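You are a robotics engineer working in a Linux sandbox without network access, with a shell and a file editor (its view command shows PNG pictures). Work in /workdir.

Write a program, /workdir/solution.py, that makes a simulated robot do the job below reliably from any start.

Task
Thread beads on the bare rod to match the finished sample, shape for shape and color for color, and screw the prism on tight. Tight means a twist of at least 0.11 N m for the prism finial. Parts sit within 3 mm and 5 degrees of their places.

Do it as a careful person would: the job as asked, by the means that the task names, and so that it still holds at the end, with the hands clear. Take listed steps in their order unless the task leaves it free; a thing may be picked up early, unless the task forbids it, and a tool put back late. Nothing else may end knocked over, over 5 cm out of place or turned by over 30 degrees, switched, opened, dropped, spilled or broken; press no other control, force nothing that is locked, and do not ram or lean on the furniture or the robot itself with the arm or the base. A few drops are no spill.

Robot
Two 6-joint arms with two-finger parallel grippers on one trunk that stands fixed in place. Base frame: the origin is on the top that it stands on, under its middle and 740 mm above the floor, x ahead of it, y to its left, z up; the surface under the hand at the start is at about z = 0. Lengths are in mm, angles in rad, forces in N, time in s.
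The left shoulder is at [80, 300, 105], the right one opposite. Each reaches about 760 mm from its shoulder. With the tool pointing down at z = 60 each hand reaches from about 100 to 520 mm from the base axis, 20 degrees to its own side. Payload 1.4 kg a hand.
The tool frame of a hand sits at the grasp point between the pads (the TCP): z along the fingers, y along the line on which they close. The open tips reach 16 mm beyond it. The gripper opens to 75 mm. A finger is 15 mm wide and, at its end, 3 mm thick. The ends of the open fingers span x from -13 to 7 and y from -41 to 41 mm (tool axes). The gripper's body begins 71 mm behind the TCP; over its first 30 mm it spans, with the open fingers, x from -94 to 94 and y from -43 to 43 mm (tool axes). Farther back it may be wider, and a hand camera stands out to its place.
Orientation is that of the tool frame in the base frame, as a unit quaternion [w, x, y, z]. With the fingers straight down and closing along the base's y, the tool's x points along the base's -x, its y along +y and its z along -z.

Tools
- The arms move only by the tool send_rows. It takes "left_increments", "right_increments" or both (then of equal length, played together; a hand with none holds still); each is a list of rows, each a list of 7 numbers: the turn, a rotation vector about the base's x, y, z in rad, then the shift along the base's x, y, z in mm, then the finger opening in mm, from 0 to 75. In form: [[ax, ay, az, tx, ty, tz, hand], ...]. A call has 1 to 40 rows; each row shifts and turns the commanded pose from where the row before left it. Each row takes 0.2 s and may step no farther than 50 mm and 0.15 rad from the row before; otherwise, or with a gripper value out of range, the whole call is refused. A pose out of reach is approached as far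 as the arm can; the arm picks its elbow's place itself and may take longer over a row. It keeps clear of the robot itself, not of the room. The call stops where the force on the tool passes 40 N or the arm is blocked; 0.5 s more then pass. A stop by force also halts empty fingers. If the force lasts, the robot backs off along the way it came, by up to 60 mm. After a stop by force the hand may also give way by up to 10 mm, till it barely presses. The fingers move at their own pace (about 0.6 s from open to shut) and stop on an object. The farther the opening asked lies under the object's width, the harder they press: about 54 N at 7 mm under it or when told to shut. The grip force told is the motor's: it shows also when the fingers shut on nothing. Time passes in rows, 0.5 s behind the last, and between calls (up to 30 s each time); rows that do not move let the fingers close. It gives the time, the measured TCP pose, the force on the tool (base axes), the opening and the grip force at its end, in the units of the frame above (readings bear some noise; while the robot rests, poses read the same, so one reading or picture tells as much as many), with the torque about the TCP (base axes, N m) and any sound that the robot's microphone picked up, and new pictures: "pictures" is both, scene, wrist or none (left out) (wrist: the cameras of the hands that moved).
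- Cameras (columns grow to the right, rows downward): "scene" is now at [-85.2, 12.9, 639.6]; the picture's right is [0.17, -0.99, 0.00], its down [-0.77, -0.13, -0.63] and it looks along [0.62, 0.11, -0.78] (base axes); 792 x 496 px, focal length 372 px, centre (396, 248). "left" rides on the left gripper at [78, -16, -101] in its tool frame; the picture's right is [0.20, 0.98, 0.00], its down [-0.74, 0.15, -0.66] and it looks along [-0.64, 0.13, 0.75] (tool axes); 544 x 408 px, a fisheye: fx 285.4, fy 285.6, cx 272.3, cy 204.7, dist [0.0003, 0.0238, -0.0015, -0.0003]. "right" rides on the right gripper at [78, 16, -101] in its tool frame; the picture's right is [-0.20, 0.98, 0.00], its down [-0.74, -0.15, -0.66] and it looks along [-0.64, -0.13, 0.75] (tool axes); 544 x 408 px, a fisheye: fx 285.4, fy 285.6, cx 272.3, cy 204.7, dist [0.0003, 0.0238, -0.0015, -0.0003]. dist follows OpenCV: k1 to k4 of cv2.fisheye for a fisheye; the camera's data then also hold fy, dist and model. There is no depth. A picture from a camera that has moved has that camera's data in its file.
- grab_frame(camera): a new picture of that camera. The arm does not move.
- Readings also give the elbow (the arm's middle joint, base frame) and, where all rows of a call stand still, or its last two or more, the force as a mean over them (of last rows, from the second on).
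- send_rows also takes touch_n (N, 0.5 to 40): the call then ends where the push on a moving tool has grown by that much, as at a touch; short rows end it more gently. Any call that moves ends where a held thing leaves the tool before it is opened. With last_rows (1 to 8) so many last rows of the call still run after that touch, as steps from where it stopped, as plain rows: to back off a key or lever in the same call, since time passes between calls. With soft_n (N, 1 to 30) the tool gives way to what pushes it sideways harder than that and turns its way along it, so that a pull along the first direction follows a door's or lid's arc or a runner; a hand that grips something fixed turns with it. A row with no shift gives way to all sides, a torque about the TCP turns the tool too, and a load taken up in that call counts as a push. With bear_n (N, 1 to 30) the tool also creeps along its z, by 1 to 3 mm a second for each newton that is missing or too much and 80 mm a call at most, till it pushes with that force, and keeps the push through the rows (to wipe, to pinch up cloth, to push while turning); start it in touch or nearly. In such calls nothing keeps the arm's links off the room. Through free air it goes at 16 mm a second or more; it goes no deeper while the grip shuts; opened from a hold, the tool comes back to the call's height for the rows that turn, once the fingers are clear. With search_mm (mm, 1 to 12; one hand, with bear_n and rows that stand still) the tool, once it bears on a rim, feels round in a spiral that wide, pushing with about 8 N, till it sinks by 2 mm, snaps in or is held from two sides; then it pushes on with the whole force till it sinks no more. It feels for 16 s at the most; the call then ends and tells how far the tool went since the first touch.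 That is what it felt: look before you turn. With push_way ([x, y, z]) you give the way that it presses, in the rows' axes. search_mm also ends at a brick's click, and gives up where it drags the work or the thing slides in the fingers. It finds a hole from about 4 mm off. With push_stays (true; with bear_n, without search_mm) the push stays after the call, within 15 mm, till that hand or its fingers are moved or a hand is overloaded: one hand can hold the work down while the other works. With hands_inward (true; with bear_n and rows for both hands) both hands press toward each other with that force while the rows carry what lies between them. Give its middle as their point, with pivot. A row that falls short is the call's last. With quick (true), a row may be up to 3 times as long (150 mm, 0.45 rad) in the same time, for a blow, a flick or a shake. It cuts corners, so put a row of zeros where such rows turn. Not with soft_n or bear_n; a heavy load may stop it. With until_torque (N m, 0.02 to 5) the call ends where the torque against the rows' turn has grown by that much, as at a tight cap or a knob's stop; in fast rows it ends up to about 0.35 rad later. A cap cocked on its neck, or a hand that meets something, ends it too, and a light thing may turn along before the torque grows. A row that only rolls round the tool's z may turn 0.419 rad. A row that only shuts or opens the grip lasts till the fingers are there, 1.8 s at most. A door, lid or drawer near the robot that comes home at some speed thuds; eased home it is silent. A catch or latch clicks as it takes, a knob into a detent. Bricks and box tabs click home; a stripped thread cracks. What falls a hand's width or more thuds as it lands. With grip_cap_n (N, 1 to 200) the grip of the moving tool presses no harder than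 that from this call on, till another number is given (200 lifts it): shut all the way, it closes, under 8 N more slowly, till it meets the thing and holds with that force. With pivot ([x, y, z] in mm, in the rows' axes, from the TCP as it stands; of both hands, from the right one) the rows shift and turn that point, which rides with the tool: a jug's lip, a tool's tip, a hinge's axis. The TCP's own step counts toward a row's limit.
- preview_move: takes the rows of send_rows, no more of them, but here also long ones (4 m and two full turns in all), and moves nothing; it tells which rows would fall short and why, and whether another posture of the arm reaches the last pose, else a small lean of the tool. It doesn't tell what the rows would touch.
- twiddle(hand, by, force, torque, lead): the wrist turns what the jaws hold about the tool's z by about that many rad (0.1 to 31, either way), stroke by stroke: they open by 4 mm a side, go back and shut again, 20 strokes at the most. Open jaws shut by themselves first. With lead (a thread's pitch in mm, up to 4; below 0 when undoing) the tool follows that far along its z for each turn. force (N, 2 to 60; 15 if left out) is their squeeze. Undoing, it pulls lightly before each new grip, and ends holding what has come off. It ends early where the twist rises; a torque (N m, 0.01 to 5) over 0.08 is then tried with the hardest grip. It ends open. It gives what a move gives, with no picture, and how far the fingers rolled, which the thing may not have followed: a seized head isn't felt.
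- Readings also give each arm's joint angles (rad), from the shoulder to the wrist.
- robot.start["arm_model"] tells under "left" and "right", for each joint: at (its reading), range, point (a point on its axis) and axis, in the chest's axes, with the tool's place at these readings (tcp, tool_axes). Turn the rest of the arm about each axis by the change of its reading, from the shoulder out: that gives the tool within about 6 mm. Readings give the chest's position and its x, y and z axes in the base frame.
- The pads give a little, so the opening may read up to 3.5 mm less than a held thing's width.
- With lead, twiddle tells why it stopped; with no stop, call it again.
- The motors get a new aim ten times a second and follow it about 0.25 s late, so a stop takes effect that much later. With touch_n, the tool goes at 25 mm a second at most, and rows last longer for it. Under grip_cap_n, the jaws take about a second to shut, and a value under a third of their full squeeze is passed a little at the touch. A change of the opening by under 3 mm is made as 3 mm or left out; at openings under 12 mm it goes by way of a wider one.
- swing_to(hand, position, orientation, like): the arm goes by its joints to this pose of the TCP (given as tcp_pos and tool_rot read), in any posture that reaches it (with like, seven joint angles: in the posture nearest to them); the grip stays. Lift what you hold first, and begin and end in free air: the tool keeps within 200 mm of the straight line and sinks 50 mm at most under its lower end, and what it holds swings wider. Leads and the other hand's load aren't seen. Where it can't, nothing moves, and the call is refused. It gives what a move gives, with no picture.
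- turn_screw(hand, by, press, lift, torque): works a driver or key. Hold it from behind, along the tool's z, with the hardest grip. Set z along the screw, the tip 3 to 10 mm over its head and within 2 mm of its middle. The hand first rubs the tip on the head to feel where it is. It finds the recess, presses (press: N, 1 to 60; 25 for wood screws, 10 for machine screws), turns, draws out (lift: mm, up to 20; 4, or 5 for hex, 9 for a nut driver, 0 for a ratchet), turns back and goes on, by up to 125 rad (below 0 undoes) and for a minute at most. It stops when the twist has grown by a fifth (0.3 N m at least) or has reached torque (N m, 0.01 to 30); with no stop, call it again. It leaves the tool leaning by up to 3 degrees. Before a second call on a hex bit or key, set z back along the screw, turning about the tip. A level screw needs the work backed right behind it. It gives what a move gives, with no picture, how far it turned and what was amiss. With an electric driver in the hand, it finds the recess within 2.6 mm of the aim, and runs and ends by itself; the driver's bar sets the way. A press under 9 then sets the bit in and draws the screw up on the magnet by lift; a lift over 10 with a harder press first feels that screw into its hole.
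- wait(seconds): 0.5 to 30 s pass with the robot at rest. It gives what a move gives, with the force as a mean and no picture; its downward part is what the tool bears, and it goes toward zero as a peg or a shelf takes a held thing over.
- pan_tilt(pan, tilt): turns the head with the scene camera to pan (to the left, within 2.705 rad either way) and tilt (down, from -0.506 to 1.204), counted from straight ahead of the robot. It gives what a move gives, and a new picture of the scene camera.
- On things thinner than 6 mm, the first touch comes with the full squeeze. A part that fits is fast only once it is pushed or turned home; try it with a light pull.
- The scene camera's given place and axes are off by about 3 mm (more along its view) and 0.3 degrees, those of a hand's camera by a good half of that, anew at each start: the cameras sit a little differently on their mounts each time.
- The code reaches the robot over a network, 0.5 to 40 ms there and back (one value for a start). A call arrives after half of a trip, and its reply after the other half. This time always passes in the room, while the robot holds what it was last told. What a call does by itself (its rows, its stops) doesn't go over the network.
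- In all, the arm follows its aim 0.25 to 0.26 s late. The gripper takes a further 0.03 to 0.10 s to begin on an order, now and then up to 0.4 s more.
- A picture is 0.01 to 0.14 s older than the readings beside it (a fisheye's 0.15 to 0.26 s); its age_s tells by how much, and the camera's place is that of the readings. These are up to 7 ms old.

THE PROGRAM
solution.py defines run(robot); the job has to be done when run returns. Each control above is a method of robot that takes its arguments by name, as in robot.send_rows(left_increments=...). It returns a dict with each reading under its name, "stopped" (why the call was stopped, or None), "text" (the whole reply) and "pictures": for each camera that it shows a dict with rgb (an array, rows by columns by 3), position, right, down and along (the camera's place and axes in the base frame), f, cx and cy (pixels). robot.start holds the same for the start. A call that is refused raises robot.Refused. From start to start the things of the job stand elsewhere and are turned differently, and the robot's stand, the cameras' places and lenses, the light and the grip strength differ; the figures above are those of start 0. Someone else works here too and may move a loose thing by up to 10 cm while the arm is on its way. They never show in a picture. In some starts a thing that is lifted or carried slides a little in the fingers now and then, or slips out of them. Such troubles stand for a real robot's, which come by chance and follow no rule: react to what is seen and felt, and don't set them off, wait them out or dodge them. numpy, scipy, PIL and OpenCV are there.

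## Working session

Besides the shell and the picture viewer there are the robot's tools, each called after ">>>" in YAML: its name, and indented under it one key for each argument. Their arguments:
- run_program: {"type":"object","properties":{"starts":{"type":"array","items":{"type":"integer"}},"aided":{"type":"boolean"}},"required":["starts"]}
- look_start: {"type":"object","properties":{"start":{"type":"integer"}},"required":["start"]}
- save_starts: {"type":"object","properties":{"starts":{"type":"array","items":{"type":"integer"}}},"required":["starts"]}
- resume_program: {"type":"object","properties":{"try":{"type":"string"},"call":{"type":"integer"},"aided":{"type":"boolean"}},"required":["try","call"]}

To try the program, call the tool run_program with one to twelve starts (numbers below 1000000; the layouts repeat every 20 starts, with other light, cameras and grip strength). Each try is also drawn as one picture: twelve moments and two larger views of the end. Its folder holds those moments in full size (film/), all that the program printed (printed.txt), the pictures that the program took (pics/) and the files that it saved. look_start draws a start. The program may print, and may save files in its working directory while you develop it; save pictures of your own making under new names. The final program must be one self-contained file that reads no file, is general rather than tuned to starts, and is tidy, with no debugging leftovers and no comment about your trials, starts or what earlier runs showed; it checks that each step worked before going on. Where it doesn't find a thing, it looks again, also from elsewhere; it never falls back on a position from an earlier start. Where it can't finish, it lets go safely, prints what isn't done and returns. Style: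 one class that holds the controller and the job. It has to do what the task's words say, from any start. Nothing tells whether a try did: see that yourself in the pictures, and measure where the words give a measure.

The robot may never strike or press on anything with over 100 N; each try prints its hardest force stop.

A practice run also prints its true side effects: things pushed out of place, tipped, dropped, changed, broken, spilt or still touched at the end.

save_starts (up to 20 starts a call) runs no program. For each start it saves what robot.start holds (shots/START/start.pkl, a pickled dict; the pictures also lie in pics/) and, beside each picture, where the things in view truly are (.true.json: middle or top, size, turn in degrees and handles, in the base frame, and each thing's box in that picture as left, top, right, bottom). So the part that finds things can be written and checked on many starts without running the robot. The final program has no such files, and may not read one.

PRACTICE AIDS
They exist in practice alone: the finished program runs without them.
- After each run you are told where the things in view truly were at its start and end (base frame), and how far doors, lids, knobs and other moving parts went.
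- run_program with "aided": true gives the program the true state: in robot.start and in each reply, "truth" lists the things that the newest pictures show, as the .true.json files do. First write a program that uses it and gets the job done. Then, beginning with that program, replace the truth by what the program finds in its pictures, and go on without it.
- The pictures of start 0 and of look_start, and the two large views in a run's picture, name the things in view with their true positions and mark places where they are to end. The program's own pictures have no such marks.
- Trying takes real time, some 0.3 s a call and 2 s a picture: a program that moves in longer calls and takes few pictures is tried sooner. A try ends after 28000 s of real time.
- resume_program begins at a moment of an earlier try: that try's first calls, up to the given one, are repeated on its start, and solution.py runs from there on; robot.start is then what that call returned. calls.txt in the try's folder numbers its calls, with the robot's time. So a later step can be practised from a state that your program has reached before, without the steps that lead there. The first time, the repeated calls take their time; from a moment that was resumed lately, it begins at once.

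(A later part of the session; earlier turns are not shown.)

```bash
cd /workdir && wc -l src/* dev/* && cat src/a_geometry.py src/b_outline.py
```

```text
   192 src/a_geometry.py
   150 src/b_outline.py
    97 src/c_paths.py
   158 src/d_finding.py
    72 src/e_calibration.py
   391 src/f_job.py
   278 src/g_handling.py
    33 dev/an2.py
    28 dev/an2b.py
    26 dev/an2c.py
    25 dev/an2d.py
     1 dev/cal.py
    20 dev/cam.py
    20 dev/e1.py
    42 dev/e2.py
    29 dev/e3.py
    21 dev/e4.py
    25 dev/e5.py
    19 dev/e6.py
    15 dev/e7.py
    21 dev/e8.py
    60 dev/exp2.py
    27 dev/exp_base.py
    19 dev/fake.py
    21 dev/fit0.py
     2 dev/hooks.py
    35 dev/kin.py
    53 dev/load.py
     5 dev/mk.sh
    15 dev/mont.py
    95 dev/p1.py
    57 dev/z_dev.py
  2052 total
"""Threads beads on a bare rod to match a finished sample and screws the prism finial on tight.

Lengths are in mm, angles in rad. A thing's own z runs along its hole.
"""
from types import SimpleNamespace

import cv2
import numpy as np
from scipy.optimize import linear_sum_assignment
from scipy.spatial.transform import Rotation

# ---------------------------------------------------------------- geometry

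UP = np.array([0.0, 0.0, 1.0])
LEVEL = np.array([1.0, 1.0, 0.0])
DEG = np.pi / 180


def norm(v):
    return np.linalg.norm(v, axis=-1)


def unit(v):
    return v / (norm(v)[..., None] + 1e-12)


def wrap(angle, period=2 * np.pi):
    return (angle + period / 2) % period - period / 2


def bearing(v):
    return np.arctan2(v[..., 1], v[..., 0])


def apply(R, v):
    return (R @ np.asarray(v, float)[..., None])[..., 0]


def inverse(R):
    return np.swapaxes(R, -1, -2)


def turn(vector):
    vector = np.array(vector, float)
    return Rotation.from_rotvec(vector.reshape(-1, 3)).as_matrix().reshape(*vector.shape, 3)


def turn_vector(R):
    return Rotation.from_matrix(np.array(R).reshape(-1, 3, 3)).as_rotvec().reshape(R.shape[:-1])


def yawed(angle):
    return turn(np.multiply.outer(angle, UP))


def pitched(angle):
    return turn(np.multiply.outer(angle, [0, 1, 0]))


def attitude(heading, lean):
    """Tool axes with level jaws: lean 0 points down, a positive lean points out along the heading."""
    return yawed(heading) @ pitched(np.pi - lean)


def combinations(*values):
    return [grid.ravel() for grid in np.meshgrid(*values, indexing="ij")]


def interpolate(at, along, values):
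    return np.stack([np.interp(at, along, column) for column in values.T], -1)


# ---------------------------------------------------------------- the arms

AXES = np.eye(3)[[2, 1, 1, 1, 0, 2]]
LINKS = np.array([[20, 0, 105], [0, 0, 264], [-60, 0, 245], [0, 0, 74], [0, 0, 0], [44, 0, 166.3]])
READINGS = [0, 1, 3, 4, 5, 6]
UPRIGHT_READING = np.array([0, 0, 0, 0, np.pi / 2, 0])
BACKLASH = 0.00225

# What parts an arm's true pose from its readings: joint offsets (6), shift (3) and tilt (2) of its base,
# shift (3) and turn (3) of its camera on the mount, and sag under its own weight (7).
ERROR_MEAN = np.r_[np.zeros(17), 0.0005, 0.002, 0.005, 0.01, 0.003, 0.002, 0.001]
ERROR_SPREAD = np.r_[0.015, 0.02, 0.025, 0.05, 0.04, 0.09, 10, 5, 5, 0.008, 0.018, 2, 2, 2, 0.003, 0.003, 0.003,
                     0.0004, 0.0015, 0.002, 0.005, 0.002, 0.001, 0.002]
HEAD_ERROR_SPREAD = np.array([3, 3, 5, 0.005, 0.005, 0.005])


def picture_pose(picture):
    u, _, v = np.linalg.svd(np.array([picture["right"], picture["down"], picture["along"]], float).T)
    return np.array(picture["position"], float), u @ v


def tool_reading(reply, side):
    w, x, y, z = reply[side + "_tool_rot"]
    return np.array(reply[side + "_tcp_pos"], float), Rotation.from_quat([x, y, z, w]).as_matrix()


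def make_arm(start, side):
    model = start["arm_model"][side]
    mirror = np.sign(model["axis"][0][2])
    signs = np.array([mirror, 1, 1, 1, mirror, mirror])
    limits = np.sort(signs * (np.array(model["range"])[READINGS].T - UPRIGHT_READING), axis=0)
    p, R = tool_reading(start, side)
    eye, axes = picture_pose(start["pictures"][side])
    return SimpleNamespace(
        side=side, signs=signs, base=LEVEL * np.add(model["point"][0], start["chest position"]),
        low=np.maximum(limits[0] + 0.04, [-1.9, -1.0, 0.45, -2, -1.35, -3]),
        high=np.minimum(limits[1] - 0.04, [1.9, 2, 2.7, 2, 1.35, 3]),
        eye=R.T @ (eye - p), eye_axes=R.T @ axes, errors=ERROR_MEAN.copy(),
        parked=np.array([1.3 * np.sign(p[1]), -0.2, 1.4, 0.8, 0, 0]),
        q=np.zeros(6), play=0.0, aim=(p, R), opening=75.0, width=75.0, load=None)


def chain(arm, q):
    """The points of the joints and the TCP, the joints' axes and the tool's axes, as the robot reads them."""
    turns = turn(q[..., None] * AXES)
    R, points, axes = np.eye(3), [arm.base + 0 * q[..., :3]], []
    for i in range(6):
        R = R @ turns[..., i, :, :]
        axes.append(R @ AXES[i])
        points.append(points[-1] + R @ LINKS[i])
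    return np.stack(points, -2), np.stack(axes, -2), R


def sag(arm, q):
    points, axes, R = chain(arm, q)
    middles = np.concatenate([(points[..., 1:4, :] + points[..., 2:5, :]) / 2,
                              points[..., 6:, :] + (R @ [-44, 0, -113])[..., None, :]], -2)
    weights = np.array([13.7, 9.8, 4.5, 9.8]) * (np.arange(6)[:, None] <= [1, 2, 3, 5])
    torque = np.cross(weights @ middles - weights.sum(1)[:, None] * points[..., :6, :], axes)[..., 2] / 1000
    torque[..., 5] = np.cross(R[..., 0], axes[..., 5, :])[..., 2]
    e = arm.errors
    return torque * np.r_[0, e[17:21], e[23]] + np.tanh(torque / 0.1) * np.r_[0, 0, 0, e[21:23], 0]


def true_chain(arm, q, play=0.0):
    e = arm.errors
    points, _, R = chain(arm, q + e[:6] + sag(arm, q) + np.multiply.outer(play, np.eye(6)[0]))
    tilt = turn([e[9], e[10], 0])
    return (points - arm.base) @ tilt.T + arm.base + e[6:9], tilt @ R


def true_pose(arm, q, play=0.0):
    points, R = true_chain(arm, q, play)
    return points[..., 6, :], R


def eye_pose(arm, q, play=0.0):
    p, R = true_pose(arm, q, play)
    return p + R @ (arm.eye + arm.errors[11:14]), R @ turn(arm.errors[14:17]) @ arm.eye_axes


def ideal_joints(arm, p, R):
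    wrist = p - R @ LINKS[5] - arm.base
    swing = bearing(wrist)
    M = yawed(-swing) @ R
    pitch = np.arctan2(-M[..., 2, 2], M[..., 0, 2]) + np.pi / 2
    out = norm(wrist[..., :2]) - LINKS[0, 0] - LINKS[3, 2] * np.sin(pitch)
    up = wrist[..., 2] - LINKS[0, 2] - LINKS[3, 2] * np.cos(pitch)
    upper, fore = norm(LINKS[1:3])
    bend = np.arccos(np.clip((out ** 2 + up ** 2 - upper ** 2 - fore ** 2) / (2 * upper * fore), -1, 1))
    shoulder = np.arctan2(out, up) - np.arctan2(fore * np.sin(bend), upper + fore * np.cos(bend))
    elbow = bend - np.arctan2(LINKS[2, 0], LINKS[2, 2])
    return np.stack([swing, shoulder, elbow, pitch - shoulder - elbow, -np.arcsin(np.clip(M[..., 1, 2], -1, 1)),
                     np.arctan2(M[..., 1, 0], M[..., 1, 1])], -1)


def solve(arm, p, R):
    """The readings at which the tool truly has this pose."""
    ideal = ideal_joints(arm, p, R)
    q = ideal - arm.errors[:6]
    for _ in range(4):
        q = q + wrap(ideal - ideal_joints(arm, *true_pose(arm, q)))
    return q


def slack(arm, q):
    """How far the joints are from a limit, or the wrist from the first joint's axis; below 0 is out of reach."""
    pitch = np.cumsum(q[..., 1:4], -1)
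    wrist = np.sin(pitch) @ LINKS[1:4, 2] + np.cos(pitch) @ LINKS[1:4, 0]
    return np.minimum(np.minimum(q - arm.low, arm.high - q).min(-1), (wrist - 70) / 200)


def read_joints(arm, reply):
    """The joint readings, sharpened by the finer reading of the TCP."""
    q = arm.signs * (np.array(reply[arm.side + "_joint angles"])[READINGS] - UPRIGHT_READING)
    points, axes, _ = chain(arm, q)
    J = np.cross(axes, points[6] - points[:6])
    return q + J @ np.linalg.solve(J.T @ J + 250 ** 2 * np.eye(3), tool_reading(reply, arm.side)[0] - points[6])


# ---------------------------------------------------------------- the things and their outlines in pictures

def lathe(profile, sides=32):
    radius, z = np.array(profile, float).T
    return apply(yawed(np.arange(sides) * 2 * np.pi / sides)[:, None], np.c_[radius, 0 * z, z]).reshape(-1, 3)


def bead_shape(half, sides=32):
    return SimpleNamespace(vertices=lathe(half + [(r, -z) for r, z in half], sides), sides=sides,
                           height=2 * half[-1][1], width=2 * half[0][0] * np.cos(np.pi / sides))


SHAPES = {
    "flat": bead_shape([(17.6, 4.6), (16.5, 5.9), (13.4, 7)]),
    "round": bead_shape([(np.sqrt(15.55 ** 2 - z * z), z) for z in (0, 3, 5.8, 8.4, 10.7, 12.6, 14)]),
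    "faceted": bead_shape([(16.15, 4.5), (8.7, 13)], 8),
    "cube": bead_shape([(15.3, 9.7), (10, 11)], 4),
    "barrel": bead_shape([(12.15, 0), (11.8, 4.5), (10.85, 9), (9.4, 13)]),
}
HUES = {"amber": 27, "brass": 43, "green": 140, "blue": 221, "violet": 265, "pink": 342}
FOOT_HALF, FOOT_TOP, SEAT, ROD_TOP, SAMPLE_TOP, PRISM_HALF, PRISM_RADIUS = 55, 31, 36, 263.5, 316, 30, 17
FOOT_FACE = lathe([(FOOT_HALF * np.sqrt(2), 0)], 4) @ yawed(np.pi / 4)
NUT = lathe([(10.5, -30), (10.5, -26.5), (8.6, -15)])
NUT_MIDDLE = -22
LIT_RIM = lathe([(17.1, 5.2)])
GLASS = lathe([(8, -15), (16, -6), (16, 9), (0.5, 30)], 16)
FINGER_FACES = np.array([[0, -1, 0, 0], [0, 1, 0.25, 8.5], [1, 0, 0, 8.5], [0, 0, 1, 17], [0, 0, -1, 100],
                         [-0.66, 0, 0.75, 15], [-1, 0, 0, 75]])
OPPONENT = np.array([[1, 1, 1], [2, -1, -1], [0, np.sqrt(3), -np.sqrt(3)]], np.float32).T / 3


def make_view(picture):
    """A picture as lightness and two colour channels, rid of its colour cast, with its camera."""
    rgb = cv2.GaussianBlur(np.asarray(picture["rgb"], np.float32), (0, 0), 0.7)
    pixels = rgb[::4, ::4].reshape(-1, 3)
    grey = pixels[(np.ptp(pixels, axis=1) < 0.25 * pixels.max(1)) & (pixels.min(1) > 35) & (pixels.max(1) < 240)]
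    cast = np.median(grey / grey.mean(1, keepdims=True), axis=0) if len(grey) else 1
    p, R = picture_pose(picture)
    angles = np.linspace(0, np.pi, 1000)
    radii = angles * np.polyval([*picture["dist"][::-1], 1], np.minimum(angles, 1.4) ** 2) if "dist" in picture else None
    return SimpleNamespace(image=(rgb / cast) @ OPPONENT, p=p, R=R, angles=angles, radii=radii, jaws=[],
                           f=np.array([picture["f"], picture.get("fy", picture["f"])]),
                           centre=np.array([picture["cx"], picture["cy"]]))


def project(view, points):
    local = ((points - view.p)[..., None, :] @ view.R)[..., 0, :]
    if view.radii is None:
        return local[..., :2] / np.maximum(local[..., 2:], 1) * view.f + view.centre
    radius = np.interp(np.arctan2(norm(local[..., :2]), local[..., 2]), view.angles, view.radii)
    return unit(local[..., :2]) * radius[..., None] * view.f + view.centre


def ray(view, pixel):
    flat = (pixel - view.centre) / view.f
    angle = np.arctan(norm(flat)) if view.radii is None else np.interp(norm(flat), view.radii, view.angles)
    return view.R @ np.r_[unit(flat) * np.sin(angle), np.cos(angle)]


def in_frame(view, points, border=8):
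    pixels = project(view, points)
    return ((pixels > border) & (pixels < np.array(view.image.shape[1::-1]) - border)).all(-1)


def sample(view, pixels):
    grid = np.float32(pixels).reshape(-1, pixels.shape[-2], 2)
    return cv2.remap(view.image, grid, None, cv2.INTER_LINEAR, borderMode=cv2.BORDER_REPLICATE).reshape(
        *pixels.shape[:-1], 3)


def outline(view, vertices, count=64):
    """Points on the edge that a convex body shows to the camera, their pixels and the outward normals there."""
    pixels = project(view, vertices)
    ring = cv2.convexHull(np.float32(pixels), returnPoints=False)[:, 0]
    ring = np.r_[ring, ring[0]]
    along = np.r_[0, np.cumsum(norm(np.diff(pixels[ring], axis=0)))]
    points = interpolate((np.arange(count) + [[0.5], [0.51]]) * along[-1] / count, along, vertices[ring])
    here, ahead = project(view, points)
    return points[0], here, unit(ahead - here) @ [[0, -1], [1, 0]]


def behind_fingers(view, points):
    covered = np.zeros(len(points), bool)
    for p, R in view.jaws:
        near, far = (((x - p) @ R) @ FINGER_FACES[:, :3].T - FINGER_FACES[:, 3] for x in (points, view.p))
        crossing = near / (near - far + 1e-9)
        covered |= (np.where(near > 0, np.where(far > 0, 1, crossing), 0).max(1)
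                    < np.where(far > 0, np.where(near > 0, 0, crossing), 1).min(1))
    return covered


def contrast(view, colour, pixels, normals):
    """How much these pixels look like the edge of a thing of this colour."""
    step = sample(view, pixels - normals) - sample(view, pixels + normals)
    if colour in HUES:
        return step @ np.float32([0, np.cos(HUES[colour] * DEG), np.sin(HUES[colour] * DEG)])
    return {"white": step[..., 0], "black": -step[..., 0]}.get(colour, norm(step))


def best_shift(view, traces, reach):
    steps = np.arange(-np.ceil(reach), np.ceil(reach) + 1)
    shifts = np.stack(combinations(steps, steps), -1)
    strength = sum(np.log1p(np.maximum(contrast(view, colour, pixels + shifts[:, None], normals), 0) / 3).sum(1)
                   for colour, _, pixels, normals in traces)
    return shifts[np.argmax(strength * (1 - 0.05 * (norm(shifts) / (reach + 1)) ** 2))]


def find_edges(view, colour, pixels, normals):
    """For each pixel: how far along its normal the nearest edge lies, and how much to trust that."""
    offsets = np.arange(-3, 3.1, 0.5)
    profile = contrast(view, colour, pixels[:, None] + offsets[:, None] * normals[:, None], normals[:, None])
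    peak = np.clip(np.argmax(profile * np.exp(-offsets ** 2 / 18), axis=1), 2, len(offsets) - 3)
    before, top, after = (profile[np.arange(len(peak)), peak + k] for k in (-2, 0, 2))
    between = np.clip((after - before) / np.maximum(2 * (2 * top - before - after), 1e-3), -1, 1)
    return offsets[peak] + between, np.clip((top - 1.5) / max(3, 0.4 * np.median(top)), 0, 1)


def fit(views, parts, p, R, spread, reach=0.0, span=np.inf):
    """Moves a body of convex (vertices, colour) parts till its outline lies on the edges in the views.

    spread is the doubt in its shift and turn, reach how far off it is sought, and span how far from its middle
    the outline counts. The result's match runs from 0 to 1; its score tells like shapes apart.
    """
    change, spread = np.zeros(7), np.r_[spread, 0.4] + 1e-4
    for stage in range(0 if reach else 1, 6):
        at, axes, rows = p + change[:3], turn(change[3:6]) @ R, []
        for view in views:
            traces = []
            for vertices, colour in parts:
                trace = outline(view, at + vertices @ axes.T)
                kept = ~behind_fingers(view, trace[0]) & (np.abs((trace[0] - at) @ axes[:, 2]) < span)
                traces.append((colour, *(x[kept | (kept.sum() < 8)] for x in trace)))
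            shift = None if stage else best_shift(view, traces, min(40, reach * view.f[0] / norm(at - view.p)))
            for colour, points, pixels, normals in traces:
                if stage:
                    miss, trust = find_edges(view, colour, pixels + change[6] * normals, normals)
                else:
                    miss, trust = normals @ shift, np.ones(len(normals))
                slope = ((project(view, points + 0.1 * np.eye(3)[:, None]) - pixels) * normals).sum(-1).T / 0.1
                rows.append(np.c_[slope, np.cross(points - at, slope), np.ones(len(miss)), miss, trust])
        rows = np.vstack(rows)
        J, miss, trust = rows[:, :7], rows[:, 7], rows[:, 8]
        weight = 2 * trust / (1 + (miss / (np.inf, 2, 1, 0.6, 0.6, 0.6)[stage]) ** 2)
        step = np.linalg.solve(J.T * weight @ J + np.diag(spread ** -2), J.T @ (weight * miss) - change / spread ** 2)
        change, miss = change + step, miss - J @ step
    return SimpleNamespace(p=p + change[:3], R=turn(change[3:6]) @ R,
                           match=np.mean(trust * np.exp(-miss ** 2)) * np.exp(-(change[6] / 1.5) ** 4),
                           score=np.mean(trust / (1 + (miss / 0.4) ** 2)) - 0.1 * change[6] ** 2, swell=change[6])
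```

```bash
cd /workdir && cat src/c_paths.py src/d_finding.py src/e_calibration.py
```

```text
# ---------------------------------------------------------------- keeping clear of things

FINGER_BALLS = np.array([[2, 1.5, 10, 5.5], [1, 2.5, 0, 7], [-10, 2.5, -2, 7], [-2, 5, -18, 11], [-23, 5, -18, 11],
                         [-8, 9, -46, 18], [-48, 9, -46, 22]])
HAND_BALLS = np.array([[-19, 22, -86, 30], [-19, -22, -86, 30], [-67, 22, -86, 30], [-67, -22, -86, 30],
                       [-44, 0, -125, 36], [10, 0, -125, 18], [50, 0, -118, 18], [86, 0, -110, 20]])
LINK_BALLS = np.array([[0.4, 58], [1, 55], [1.25, 45], [1.5, 45], [1.75, 50], [2, 68], [2.25, 62], [2.5, 52],
                       [2.75, 45], [3, 48], [4, 66]])
JOINT_LEVERS = np.array([400, 450, 350, 220, 170, 130])
MARGIN = 22


def block(p, top, radius=0.0, yaw=0.0, half=(0.0, 0.0)):
    """An obstacle: an upright box with rounded sides that stands on the table."""
    return [p[0], p[1], yaw, *half, radius, top]


def block_gaps(points, blocks):
    x, y, yaw, half_x, half_y, radius, top = np.float32(blocks).reshape(-1, 7).T
    points = np.float32(points)
    dx, dy, over = points[..., :1] - x, points[..., 1:2] - y, points[..., 2:3] - top
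    side = np.sqrt(np.maximum(np.abs(dx * np.cos(yaw) + dy * np.sin(yaw)) - half_x, 0) ** 2
                   + np.maximum(np.abs(dy * np.cos(yaw) - dx * np.sin(yaw)) - half_y, 0) ** 2) - radius
    return np.sqrt((np.maximum(side, 0) ** 2 + np.maximum(over, 0) ** 2).min(-1, initial=1e6))


def ball_gaps(balls, others):
    square = (balls[..., :3] ** 2).sum(-1)[..., None] + (others[..., :3] ** 2).sum(-1)[..., None, :]
    square = np.maximum(square - 2 * balls[..., :3] @ inverse(others[..., :3]), 0)
    return (np.sqrt(square) - others[..., None, :, 3]).min(-1, initial=1e3) - balls[..., 3]


def arm_balls(arm, q, width):
    """Balls (x, y, z, radius) that cover the arm: links, hand, camera, fingers, and last what it holds."""
    points, R = true_chain(arm, q)
    finger = FINGER_BALLS + [0, width / 2, 0, 0]
    hand = HAND_BALLS + np.outer(HAND_BALLS[:, 0] > 30, [0, arm.eye[1], 0, 0])
    load = [] if arm.load is None else [[*arm.load.p, arm.load.size]]
    tool = np.vstack([hand, finger, finger * [1, -1, 1, 1], *load])
    links = np.maximum(1 - np.abs(LINK_BALLS[:, :1] - np.arange(7)), 0) @ points
    centres = np.concatenate([links, points[..., 6:, :] + tool[:, :3] @ inverse(R)], -2)
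    return np.concatenate([centres, 0 * centres[..., :1] + np.r_[LINK_BALLS[:, 1], tool[:, 3]][:, None]], -1)


def clearance(arm, q, room, width=None, tips_down=False):
    """The least gap between the arm and the table, the room's blocks, the other arm and itself."""
    balls = arm_balls(arm, q, arm.width if width is None else width)
    moving, hand = balls[..., 2:, :], balls[..., len(LINK_BALLS):, :]
    above = balls[..., 2:len(LINK_BALLS) + len(HAND_BALLS) if tips_down else None, :]
    return np.min([(block_gaps(moving, room.blocks) - moving[..., 3]).min(-1), (above[..., 2] - above[..., 3]).min(-1),
                   ball_gaps(moving, room.balls).min(-1) - 10, ball_gaps(hand, balls[..., :6, :]).min(-1) - 10], axis=0)


def joint_line(start, goal, step=12):
    return np.linspace(start, goal, 2 + int(norm((goal - start) * JOINT_LEVERS) / step))


def find_path(arm, goal, room):
    """Postures that lead from the present one to the goal by straight, free lines; None if there are none."""
    ends = np.array([arm.q, goal])
    end_gaps = clearance(arm, ends, room)

    def distances(q):
        return norm((q[:, None] - ends) * JOINT_LEVERS)

    def free(a, b):
        q = joint_line(a, b)
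        needed = np.minimum(MARGIN, (end_gaps - 3 + 0.12 * distances(q)).min(1))
        return ((clearance(arm, q, room) >= needed) & (slack(arm, q) > min(0, *slack(arm, ends)) - 0.05)).all()

    if free(*ends):
        return [goal]
    random = np.random.default_rng(0)
    vias = arm.q + random.uniform(-0.1, 1.1, (1200, 6)) * (goal - arm.q)
    vias += random.uniform(0.1, 1.2, (1200, 1)) * random.normal([0, -0.4, -0.2, -0.3, 0, 0], 0.5, (1200, 6))
    vias = vias[slack(arm, vias) > 0]
    vias = vias[clearance(arm, vias, room) > MARGIN + 15]
    vias = vias[np.argsort(distances(vias).sum(1))]
    after_start, before_goal = [], []
    for via in [*vias[:40], *vias[40::5]]:
        first, last = free(arm.q, via), free(via, goal)
        if first and last:
            return [via, goal]
        after_start += [via] * bool(first)
        before_goal += [via] * bool(last)
    return next(([a, b, goal] for a in after_start[::2] for b in before_goal[::2] if free(a, b)), None)


def hidden(eyes, points, room, short=25):
    """Whether something in the room stands between eye and point, the last stretch before the point aside."""
    way = eyes - points
    steps = np.linspace(short, np.maximum(norm(way) - 35, short), 70, axis=-1)
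    line = points[..., None, :] + steps[..., None] * unit(way)[..., None, :]
    line = np.concatenate([line, 0 * line[..., :1]], -1)
    return ((block_gaps(line, room.blocks) < 2) | (ball_gaps(line, room.balls) < 0)).any(-1)


# ---------------------------------------------------------------- finding things

WORK_LOW, WORK_HIGH = np.array([-20, -540]), np.array([690, 540])


def table_grid(step, z):
    x, y = np.meshgrid(*(np.arange(a, b, step) for a, b in zip(WORK_LOW, WORK_HIGH)), indexing="ij")
    return np.stack([x, y, 0 * x + z], -1).astype(float)


def mat_lightness(view):
    grid = table_grid(10, 0)
    seen = in_frame(view, grid)
    return np.median(sample(view, project(view, grid))[seen][:, 0]) if seen.any() else 100.0


def peaks(values, threshold, apart, count):
    values = np.float32(values)
    rows, columns = np.nonzero((values > threshold) & (values >= cv2.dilate(values, np.ones((apart, apart)))))
    return [(rows[i], columns[i]) for i in np.argsort(-values[rows, columns])[:count]]


def colour_masks(values):
    strength = norm(values[..., 1:])
    vivid = (strength > 7) & (strength > 0.12 * values[..., 0])
    off = np.abs(wrap(bearing(values[..., 1:])[..., None] - DEG * np.float32(list(HUES.values()))))
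    return {colour: vivid & (off.argmin(-1) == i) & (off[..., i] < 25 * DEG) for i, colour in enumerate(HUES)}


def colour_blobs(view):
    """Colour, line of sight and angular width of each compact patch of a bead's or the nut's colour."""
    masks = colour_masks(view.image)
    brass = masks.pop("brass")
    masks["amber"] |= brass
    for colour, mask in masks.items():
        count, labels, stats, centres = cv2.connectedComponentsWithStats(
            cv2.morphologyEx(np.uint8(mask), cv2.MORPH_OPEN, np.ones((5, 5))))
        for i in range(1, count):
            width, height, area = stats[i, 2:]
            if area > 0.3 * max(width, height) ** 2:
                nut = colour == "amber" and brass[labels == i].mean() > 0.6
                yield "brass" if nut else colour, ray(view, centres[i]), 2 * np.sqrt(area / np.pi) / view.f[0]


def landing(view, way, z):
    return view.p + way * (z - view.p[2]) / min(way[2], -1e-3)


def disc_spots(view):
    """Places on the table that are lighter or darker all round than their surroundings, as flat beads are."""
    grid = table_grid(2, 9)
    light = np.log(5 + sample(view, project(view, grid))[..., 0])
    steps = []
    for way in yawed(np.arange(16) * np.pi / 8)[:, :2, 0]:
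        inner, outer = (np.roll(light, np.round(way * r / 2).astype(int), (0, 1)) for r in (14, 28))
        steps.append(inner - outer)
    for colour, sign, full in (("white", 1, 0.3), ("black", -1, 0.15)):
        score = np.clip(sign * np.array(steps) / full, -1, 1).mean(0) * in_frame(view, grid)
        for cell in peaks(cv2.blur(score, (5, 5)), 0.6, 21, 6):
            yield colour, grid[cell]


def hole_depth(view, p, R, height):
    """How much darker the nearer end of a bead is at its middle than around it."""
    end = p + R[:, 2] * height / 2 * np.sign(R[:, 2] @ (view.p - p))
    hole, face = np.log(5 + sample(view, project(view, end + lathe([(1.3, 0), (5.5, 0)], 12) @ R.T))[:, 0]).reshape(-1, 2).T
    return np.percentile(face, 25) - hole.mean()


def shapes_of(colour):
    return list(SHAPES) if colour in HUES else ["flat"]


def fit_bead(views, colour, base, shape, spread, reach, from_above):
    """The best fit of a bead that stands upright on a point, over its possible turns."""
    model = SHAPES[shape]
    vertices = LIT_RIM if colour == "white" and from_above else model.vertices
    return max((fit(views, [(vertices, colour)], base + model.height / 2 * UP, yawed(yaw), [*spread, 0, 0, 0.3], reach,
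                    np.inf if from_above else model.height / 2 - 0.3)
                for yaw in np.arange(0, 2 * np.pi / model.sides, 0.27)), key=lambda found: found.score)


def fit_prism(view, nut, reach):
    """The best fit of a lying prism whose nut is near a place."""
    return max((fit([view], [(NUT, "brass"), (GLASS, None)], nut - NUT_MIDDLE * axes[:, 2], axes, [3, 3, 3, 0, 0, 0.2], reach)
                for axes in yawed(np.arange(0, 360, 15) * DEG) @ pitched(np.pi / 2)), key=lambda found: found.match)


def rod_part(length):
    return lathe([(2.5, -length), (2.5, -1.2), (1.4, 0)], 16), "brass"


def find_feet(view):
    """The marble feet in a picture, each with whether it carries a bare rod or beads."""
    grid = table_grid(4, FOOT_TOP)
    marble = np.float32((sample(view, project(view, grid))[..., 0] > 1.25 * mat_lightness(view)) & in_frame(view, grid))
    cover = 1.7 * cv2.blur(marble, (23, 23)) - 1.4 * cv2.blur(marble, (45, 45))
    feet = []
    for cell in peaks(cv2.blur(cover, (5, 5)), 0.3, 21, 10):
        foot = max((fit([view], [(FOOT_FACE, "white")], grid[cell], yawed(yaw), [20, 20, 0, 0, 0, 0.3], 22)
                    for yaw in np.arange(0, 90, 10) * DEG), key=lambda found: found.match)
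        column = np.linspace(foot.p, foot.p * LEVEL + ROD_TOP * UP, 100)
        foot.bare = fit([view], [rod_part(220)], column[-1], foot.R, [3, 3, 0, 0.02, 0.02, 0], 6).match > 0.4
        foot.beaded = sum(mask.mean() > 0.04 for mask in colour_masks(sample(view, project(view, column))).values()) > 2
        if foot.match > 0.5:
            feet.append(foot)
    return sorted(feet, key=lambda foot: -foot.match)


def find_clutter(view, room):
    """Blocks round whatever else stands on the table."""
    grid = table_grid(6, 0)
    values = sample(view, project(view, grid))
    odd = (values[..., 0] > 1.5 * mat_lightness(view)) | (norm(values[..., 1:]) > 5 + 0.1 * values[..., 0])
    cells = grid[cv2.morphologyEx(np.uint8(odd & in_frame(view, grid)), cv2.MORPH_OPEN, np.ones((3, 3))) > 0]
    wider = SimpleNamespace(blocks=np.add(room.blocks, [0, 0, 0, 0, 0, 14, 10]), balls=room.balls + [0, 0, 0, 12])
    tiles, blocks = cells[:, :2] // 72 @ [1, 100], []
    for tile in np.unique(tiles[cells[:, 0] > 72]):
        part = cells[tiles == tile]
        part = part[~hidden(view.p, part, wider, 0)]
        if len(part) > 5:
            centre, size, angle = cv2.minAreaRect(np.float32(part[:, :2]))
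            blocks.append(block(centre, 80, 3, angle * DEG, np.array(size) / 2))
    return blocks


def colour_at(views, p):
    """The colour of the bead that sits at p on a rod, seen from the side."""
    votes, lights = dict.fromkeys(HUES, 0.0), []
    for view in views:
        front = p + 11 * unit((view.p - p) * LEVEL) @ yawed(np.linspace(-0.7, 0.7, 9))
        values = sample(view, project(view, front + np.multiply.outer([[-1], [0], [1]], UP)))
        lights.append(np.median(values[..., 0]) / mat_lightness(view))
        for colour, mask in colour_masks(values).items():
            votes[colour] += mask.mean() / len(views)
    colour = max(votes, key=votes.get)
    return colour if votes[colour] > 0.35 else "white" if np.mean(lights) > 0.85 else "black"


def read_stack(views, p):
    """The beads on a rod from the bottom up: their colours and how well each shape fits."""
    beads, z = [], SEAT
    while z < ROD_TOP - 16:
        def facing(point):
            clear = [view for view in views if in_frame(view, point, 20) and not behind_fingers(view, point[None])[0]]
            return sorted(clear or views, key=lambda view: abs(unit(view.p - point)[2]))[:2]

        lowest = p * LEVEL + (z + 7.5) * UP
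        colour = colour_at(facing(lowest), lowest)
        if colour == "brass":
            break
        scores = {shape: fit_bead(facing(lowest), colour, p * LEVEL + z * UP, shape, [2, 2, 1], 2, False).score
                  for shape in shapes_of(colour)}
        beads.append(SimpleNamespace(colour=colour, scores=scores, shape=max(scores, key=scores.get)))
        z += SHAPES[beads[-1].shape].height
    return beads


# ---------------------------------------------------------------- calibration

def camera_pose(camera, state):
    """The true pose of a hand camera for its joint readings and play, or of the scene camera for its given pose."""
    if camera.side == "scene":
        R = turn(state[..., 3:])
        return state[..., :3] + R @ camera.errors[:3], R @ turn(camera.errors[3:])
    return eye_pose(camera, state[..., :6], state[..., 6])


def align(view, things):
    """Turns a roughly known view so that the coloured beads in it fall on the known ones; tells whether they do."""
    pairs = [(way, unit(thing.p - view.p)) for colour, way, width in colour_blobs(view) for thing in things
             if thing.colour == colour and 15 < width * norm(thing.p - view.p) < 45
             and norm(way - unit(thing.p - view.p)) < 0.35]
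    if len(pairs) < 3:
        return False
    seen, known = np.swapaxes(pairs, 0, 1)
    first, second = np.triu_indices(len(pairs), 1)

    def frames(ways):
        middle, across = unit(ways[first] + ways[second]), unit(ways[first] - ways[second])
        return np.stack([middle, across, np.cross(middle, across)], -1)

    turns = frames(known) @ inverse(frames(seen))
    agree = np.exp(-(norm(seen @ inverse(turns) - known) / 0.04) ** 2)
    best = np.argmax(agree.sum(1) + 5 * np.trace(turns, axis1=1, axis2=2))
    if agree[best].sum() < 2.4:
        return False
    view.R = Rotation.align_vectors(known, seen, agree[best])[0].as_matrix() @ view.R
    return True


def calibrate(cameras, things, rounds=4):
    """Adjusts the errors of both arms and the scene camera, and the things' places, to all that was sighted."""
    things = [thing for thing in things if thing.sights]
    edges = np.cumsum([0] + [len(camera.errors) for camera in cameras])
    places = np.reshape([thing.p for thing in things], (-1, 3))
    mean = np.r_[ERROR_MEAN, ERROR_MEAN, np.zeros(6), places[:, :2].ravel()]
    spread = np.r_[ERROR_SPREAD, ERROR_SPREAD, HEAD_ERROR_SPREAD, np.full(2 * len(things), 30)]
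    x = np.concatenate([camera.errors for camera in cameras] + [places[:, :2].ravel()])
    groups = [[(i, s.state, s.way, s.offset, s.doubt) for i, thing in enumerate(things) for s in thing.sights.values()
               if s.side == camera.side] for camera in cameras]
    groups = {k: [np.array(column) for column in zip(*group)] for k, group in enumerate(groups) if group}

    def misses(k, values):
        index, states, ways, offsets, doubts = groups[k]
        cameras[k].errors = values[edges[k]:edges[k + 1]]
        places[:, :2] = values[edges[-1]:].reshape(-1, 2)
        p, R = camera_pose(cameras[k], states)
        return (apply(inverse(R), unit(places[index] + offsets - p)) - ways) / doubts[:, None]

    for left in range(rounds)[::-1]:
        normal, pull = np.eye(len(x)), (mean - x) / spread
        for k, (index, *_) in groups.items():
            miss, J = misses(k, x), np.zeros((len(index), 3, len(x)))
            for j in range(edges[k], edges[k + 1]):
                J[..., j] = (misses(k, x + 1e-4 * spread * (np.arange(len(x)) == j)) - miss) / 1e-4
            for axis in (0, 1):
                nudge = np.r_[np.zeros(edges[-1]), np.tile(np.eye(2)[axis], len(things))]
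                J[np.arange(len(index)), :, edges[-1] + 2 * index + axis] = (misses(k, x + 1e-4 * spread * nudge) - miss) / 1e-4
            weight = np.repeat(1 / (1 + (norm(miss) / 2 ** max(1, left)) ** 2), 3)
            J = J.reshape(-1, len(x))
            normal += J.T * weight @ J
            pull -= J.T @ (weight * miss.ravel())
        x = x + spread * np.linalg.solve(normal, pull)
    for k in groups:
        misses(k, x)
    for thing, p in zip(things, places):
        thing.p = p
```

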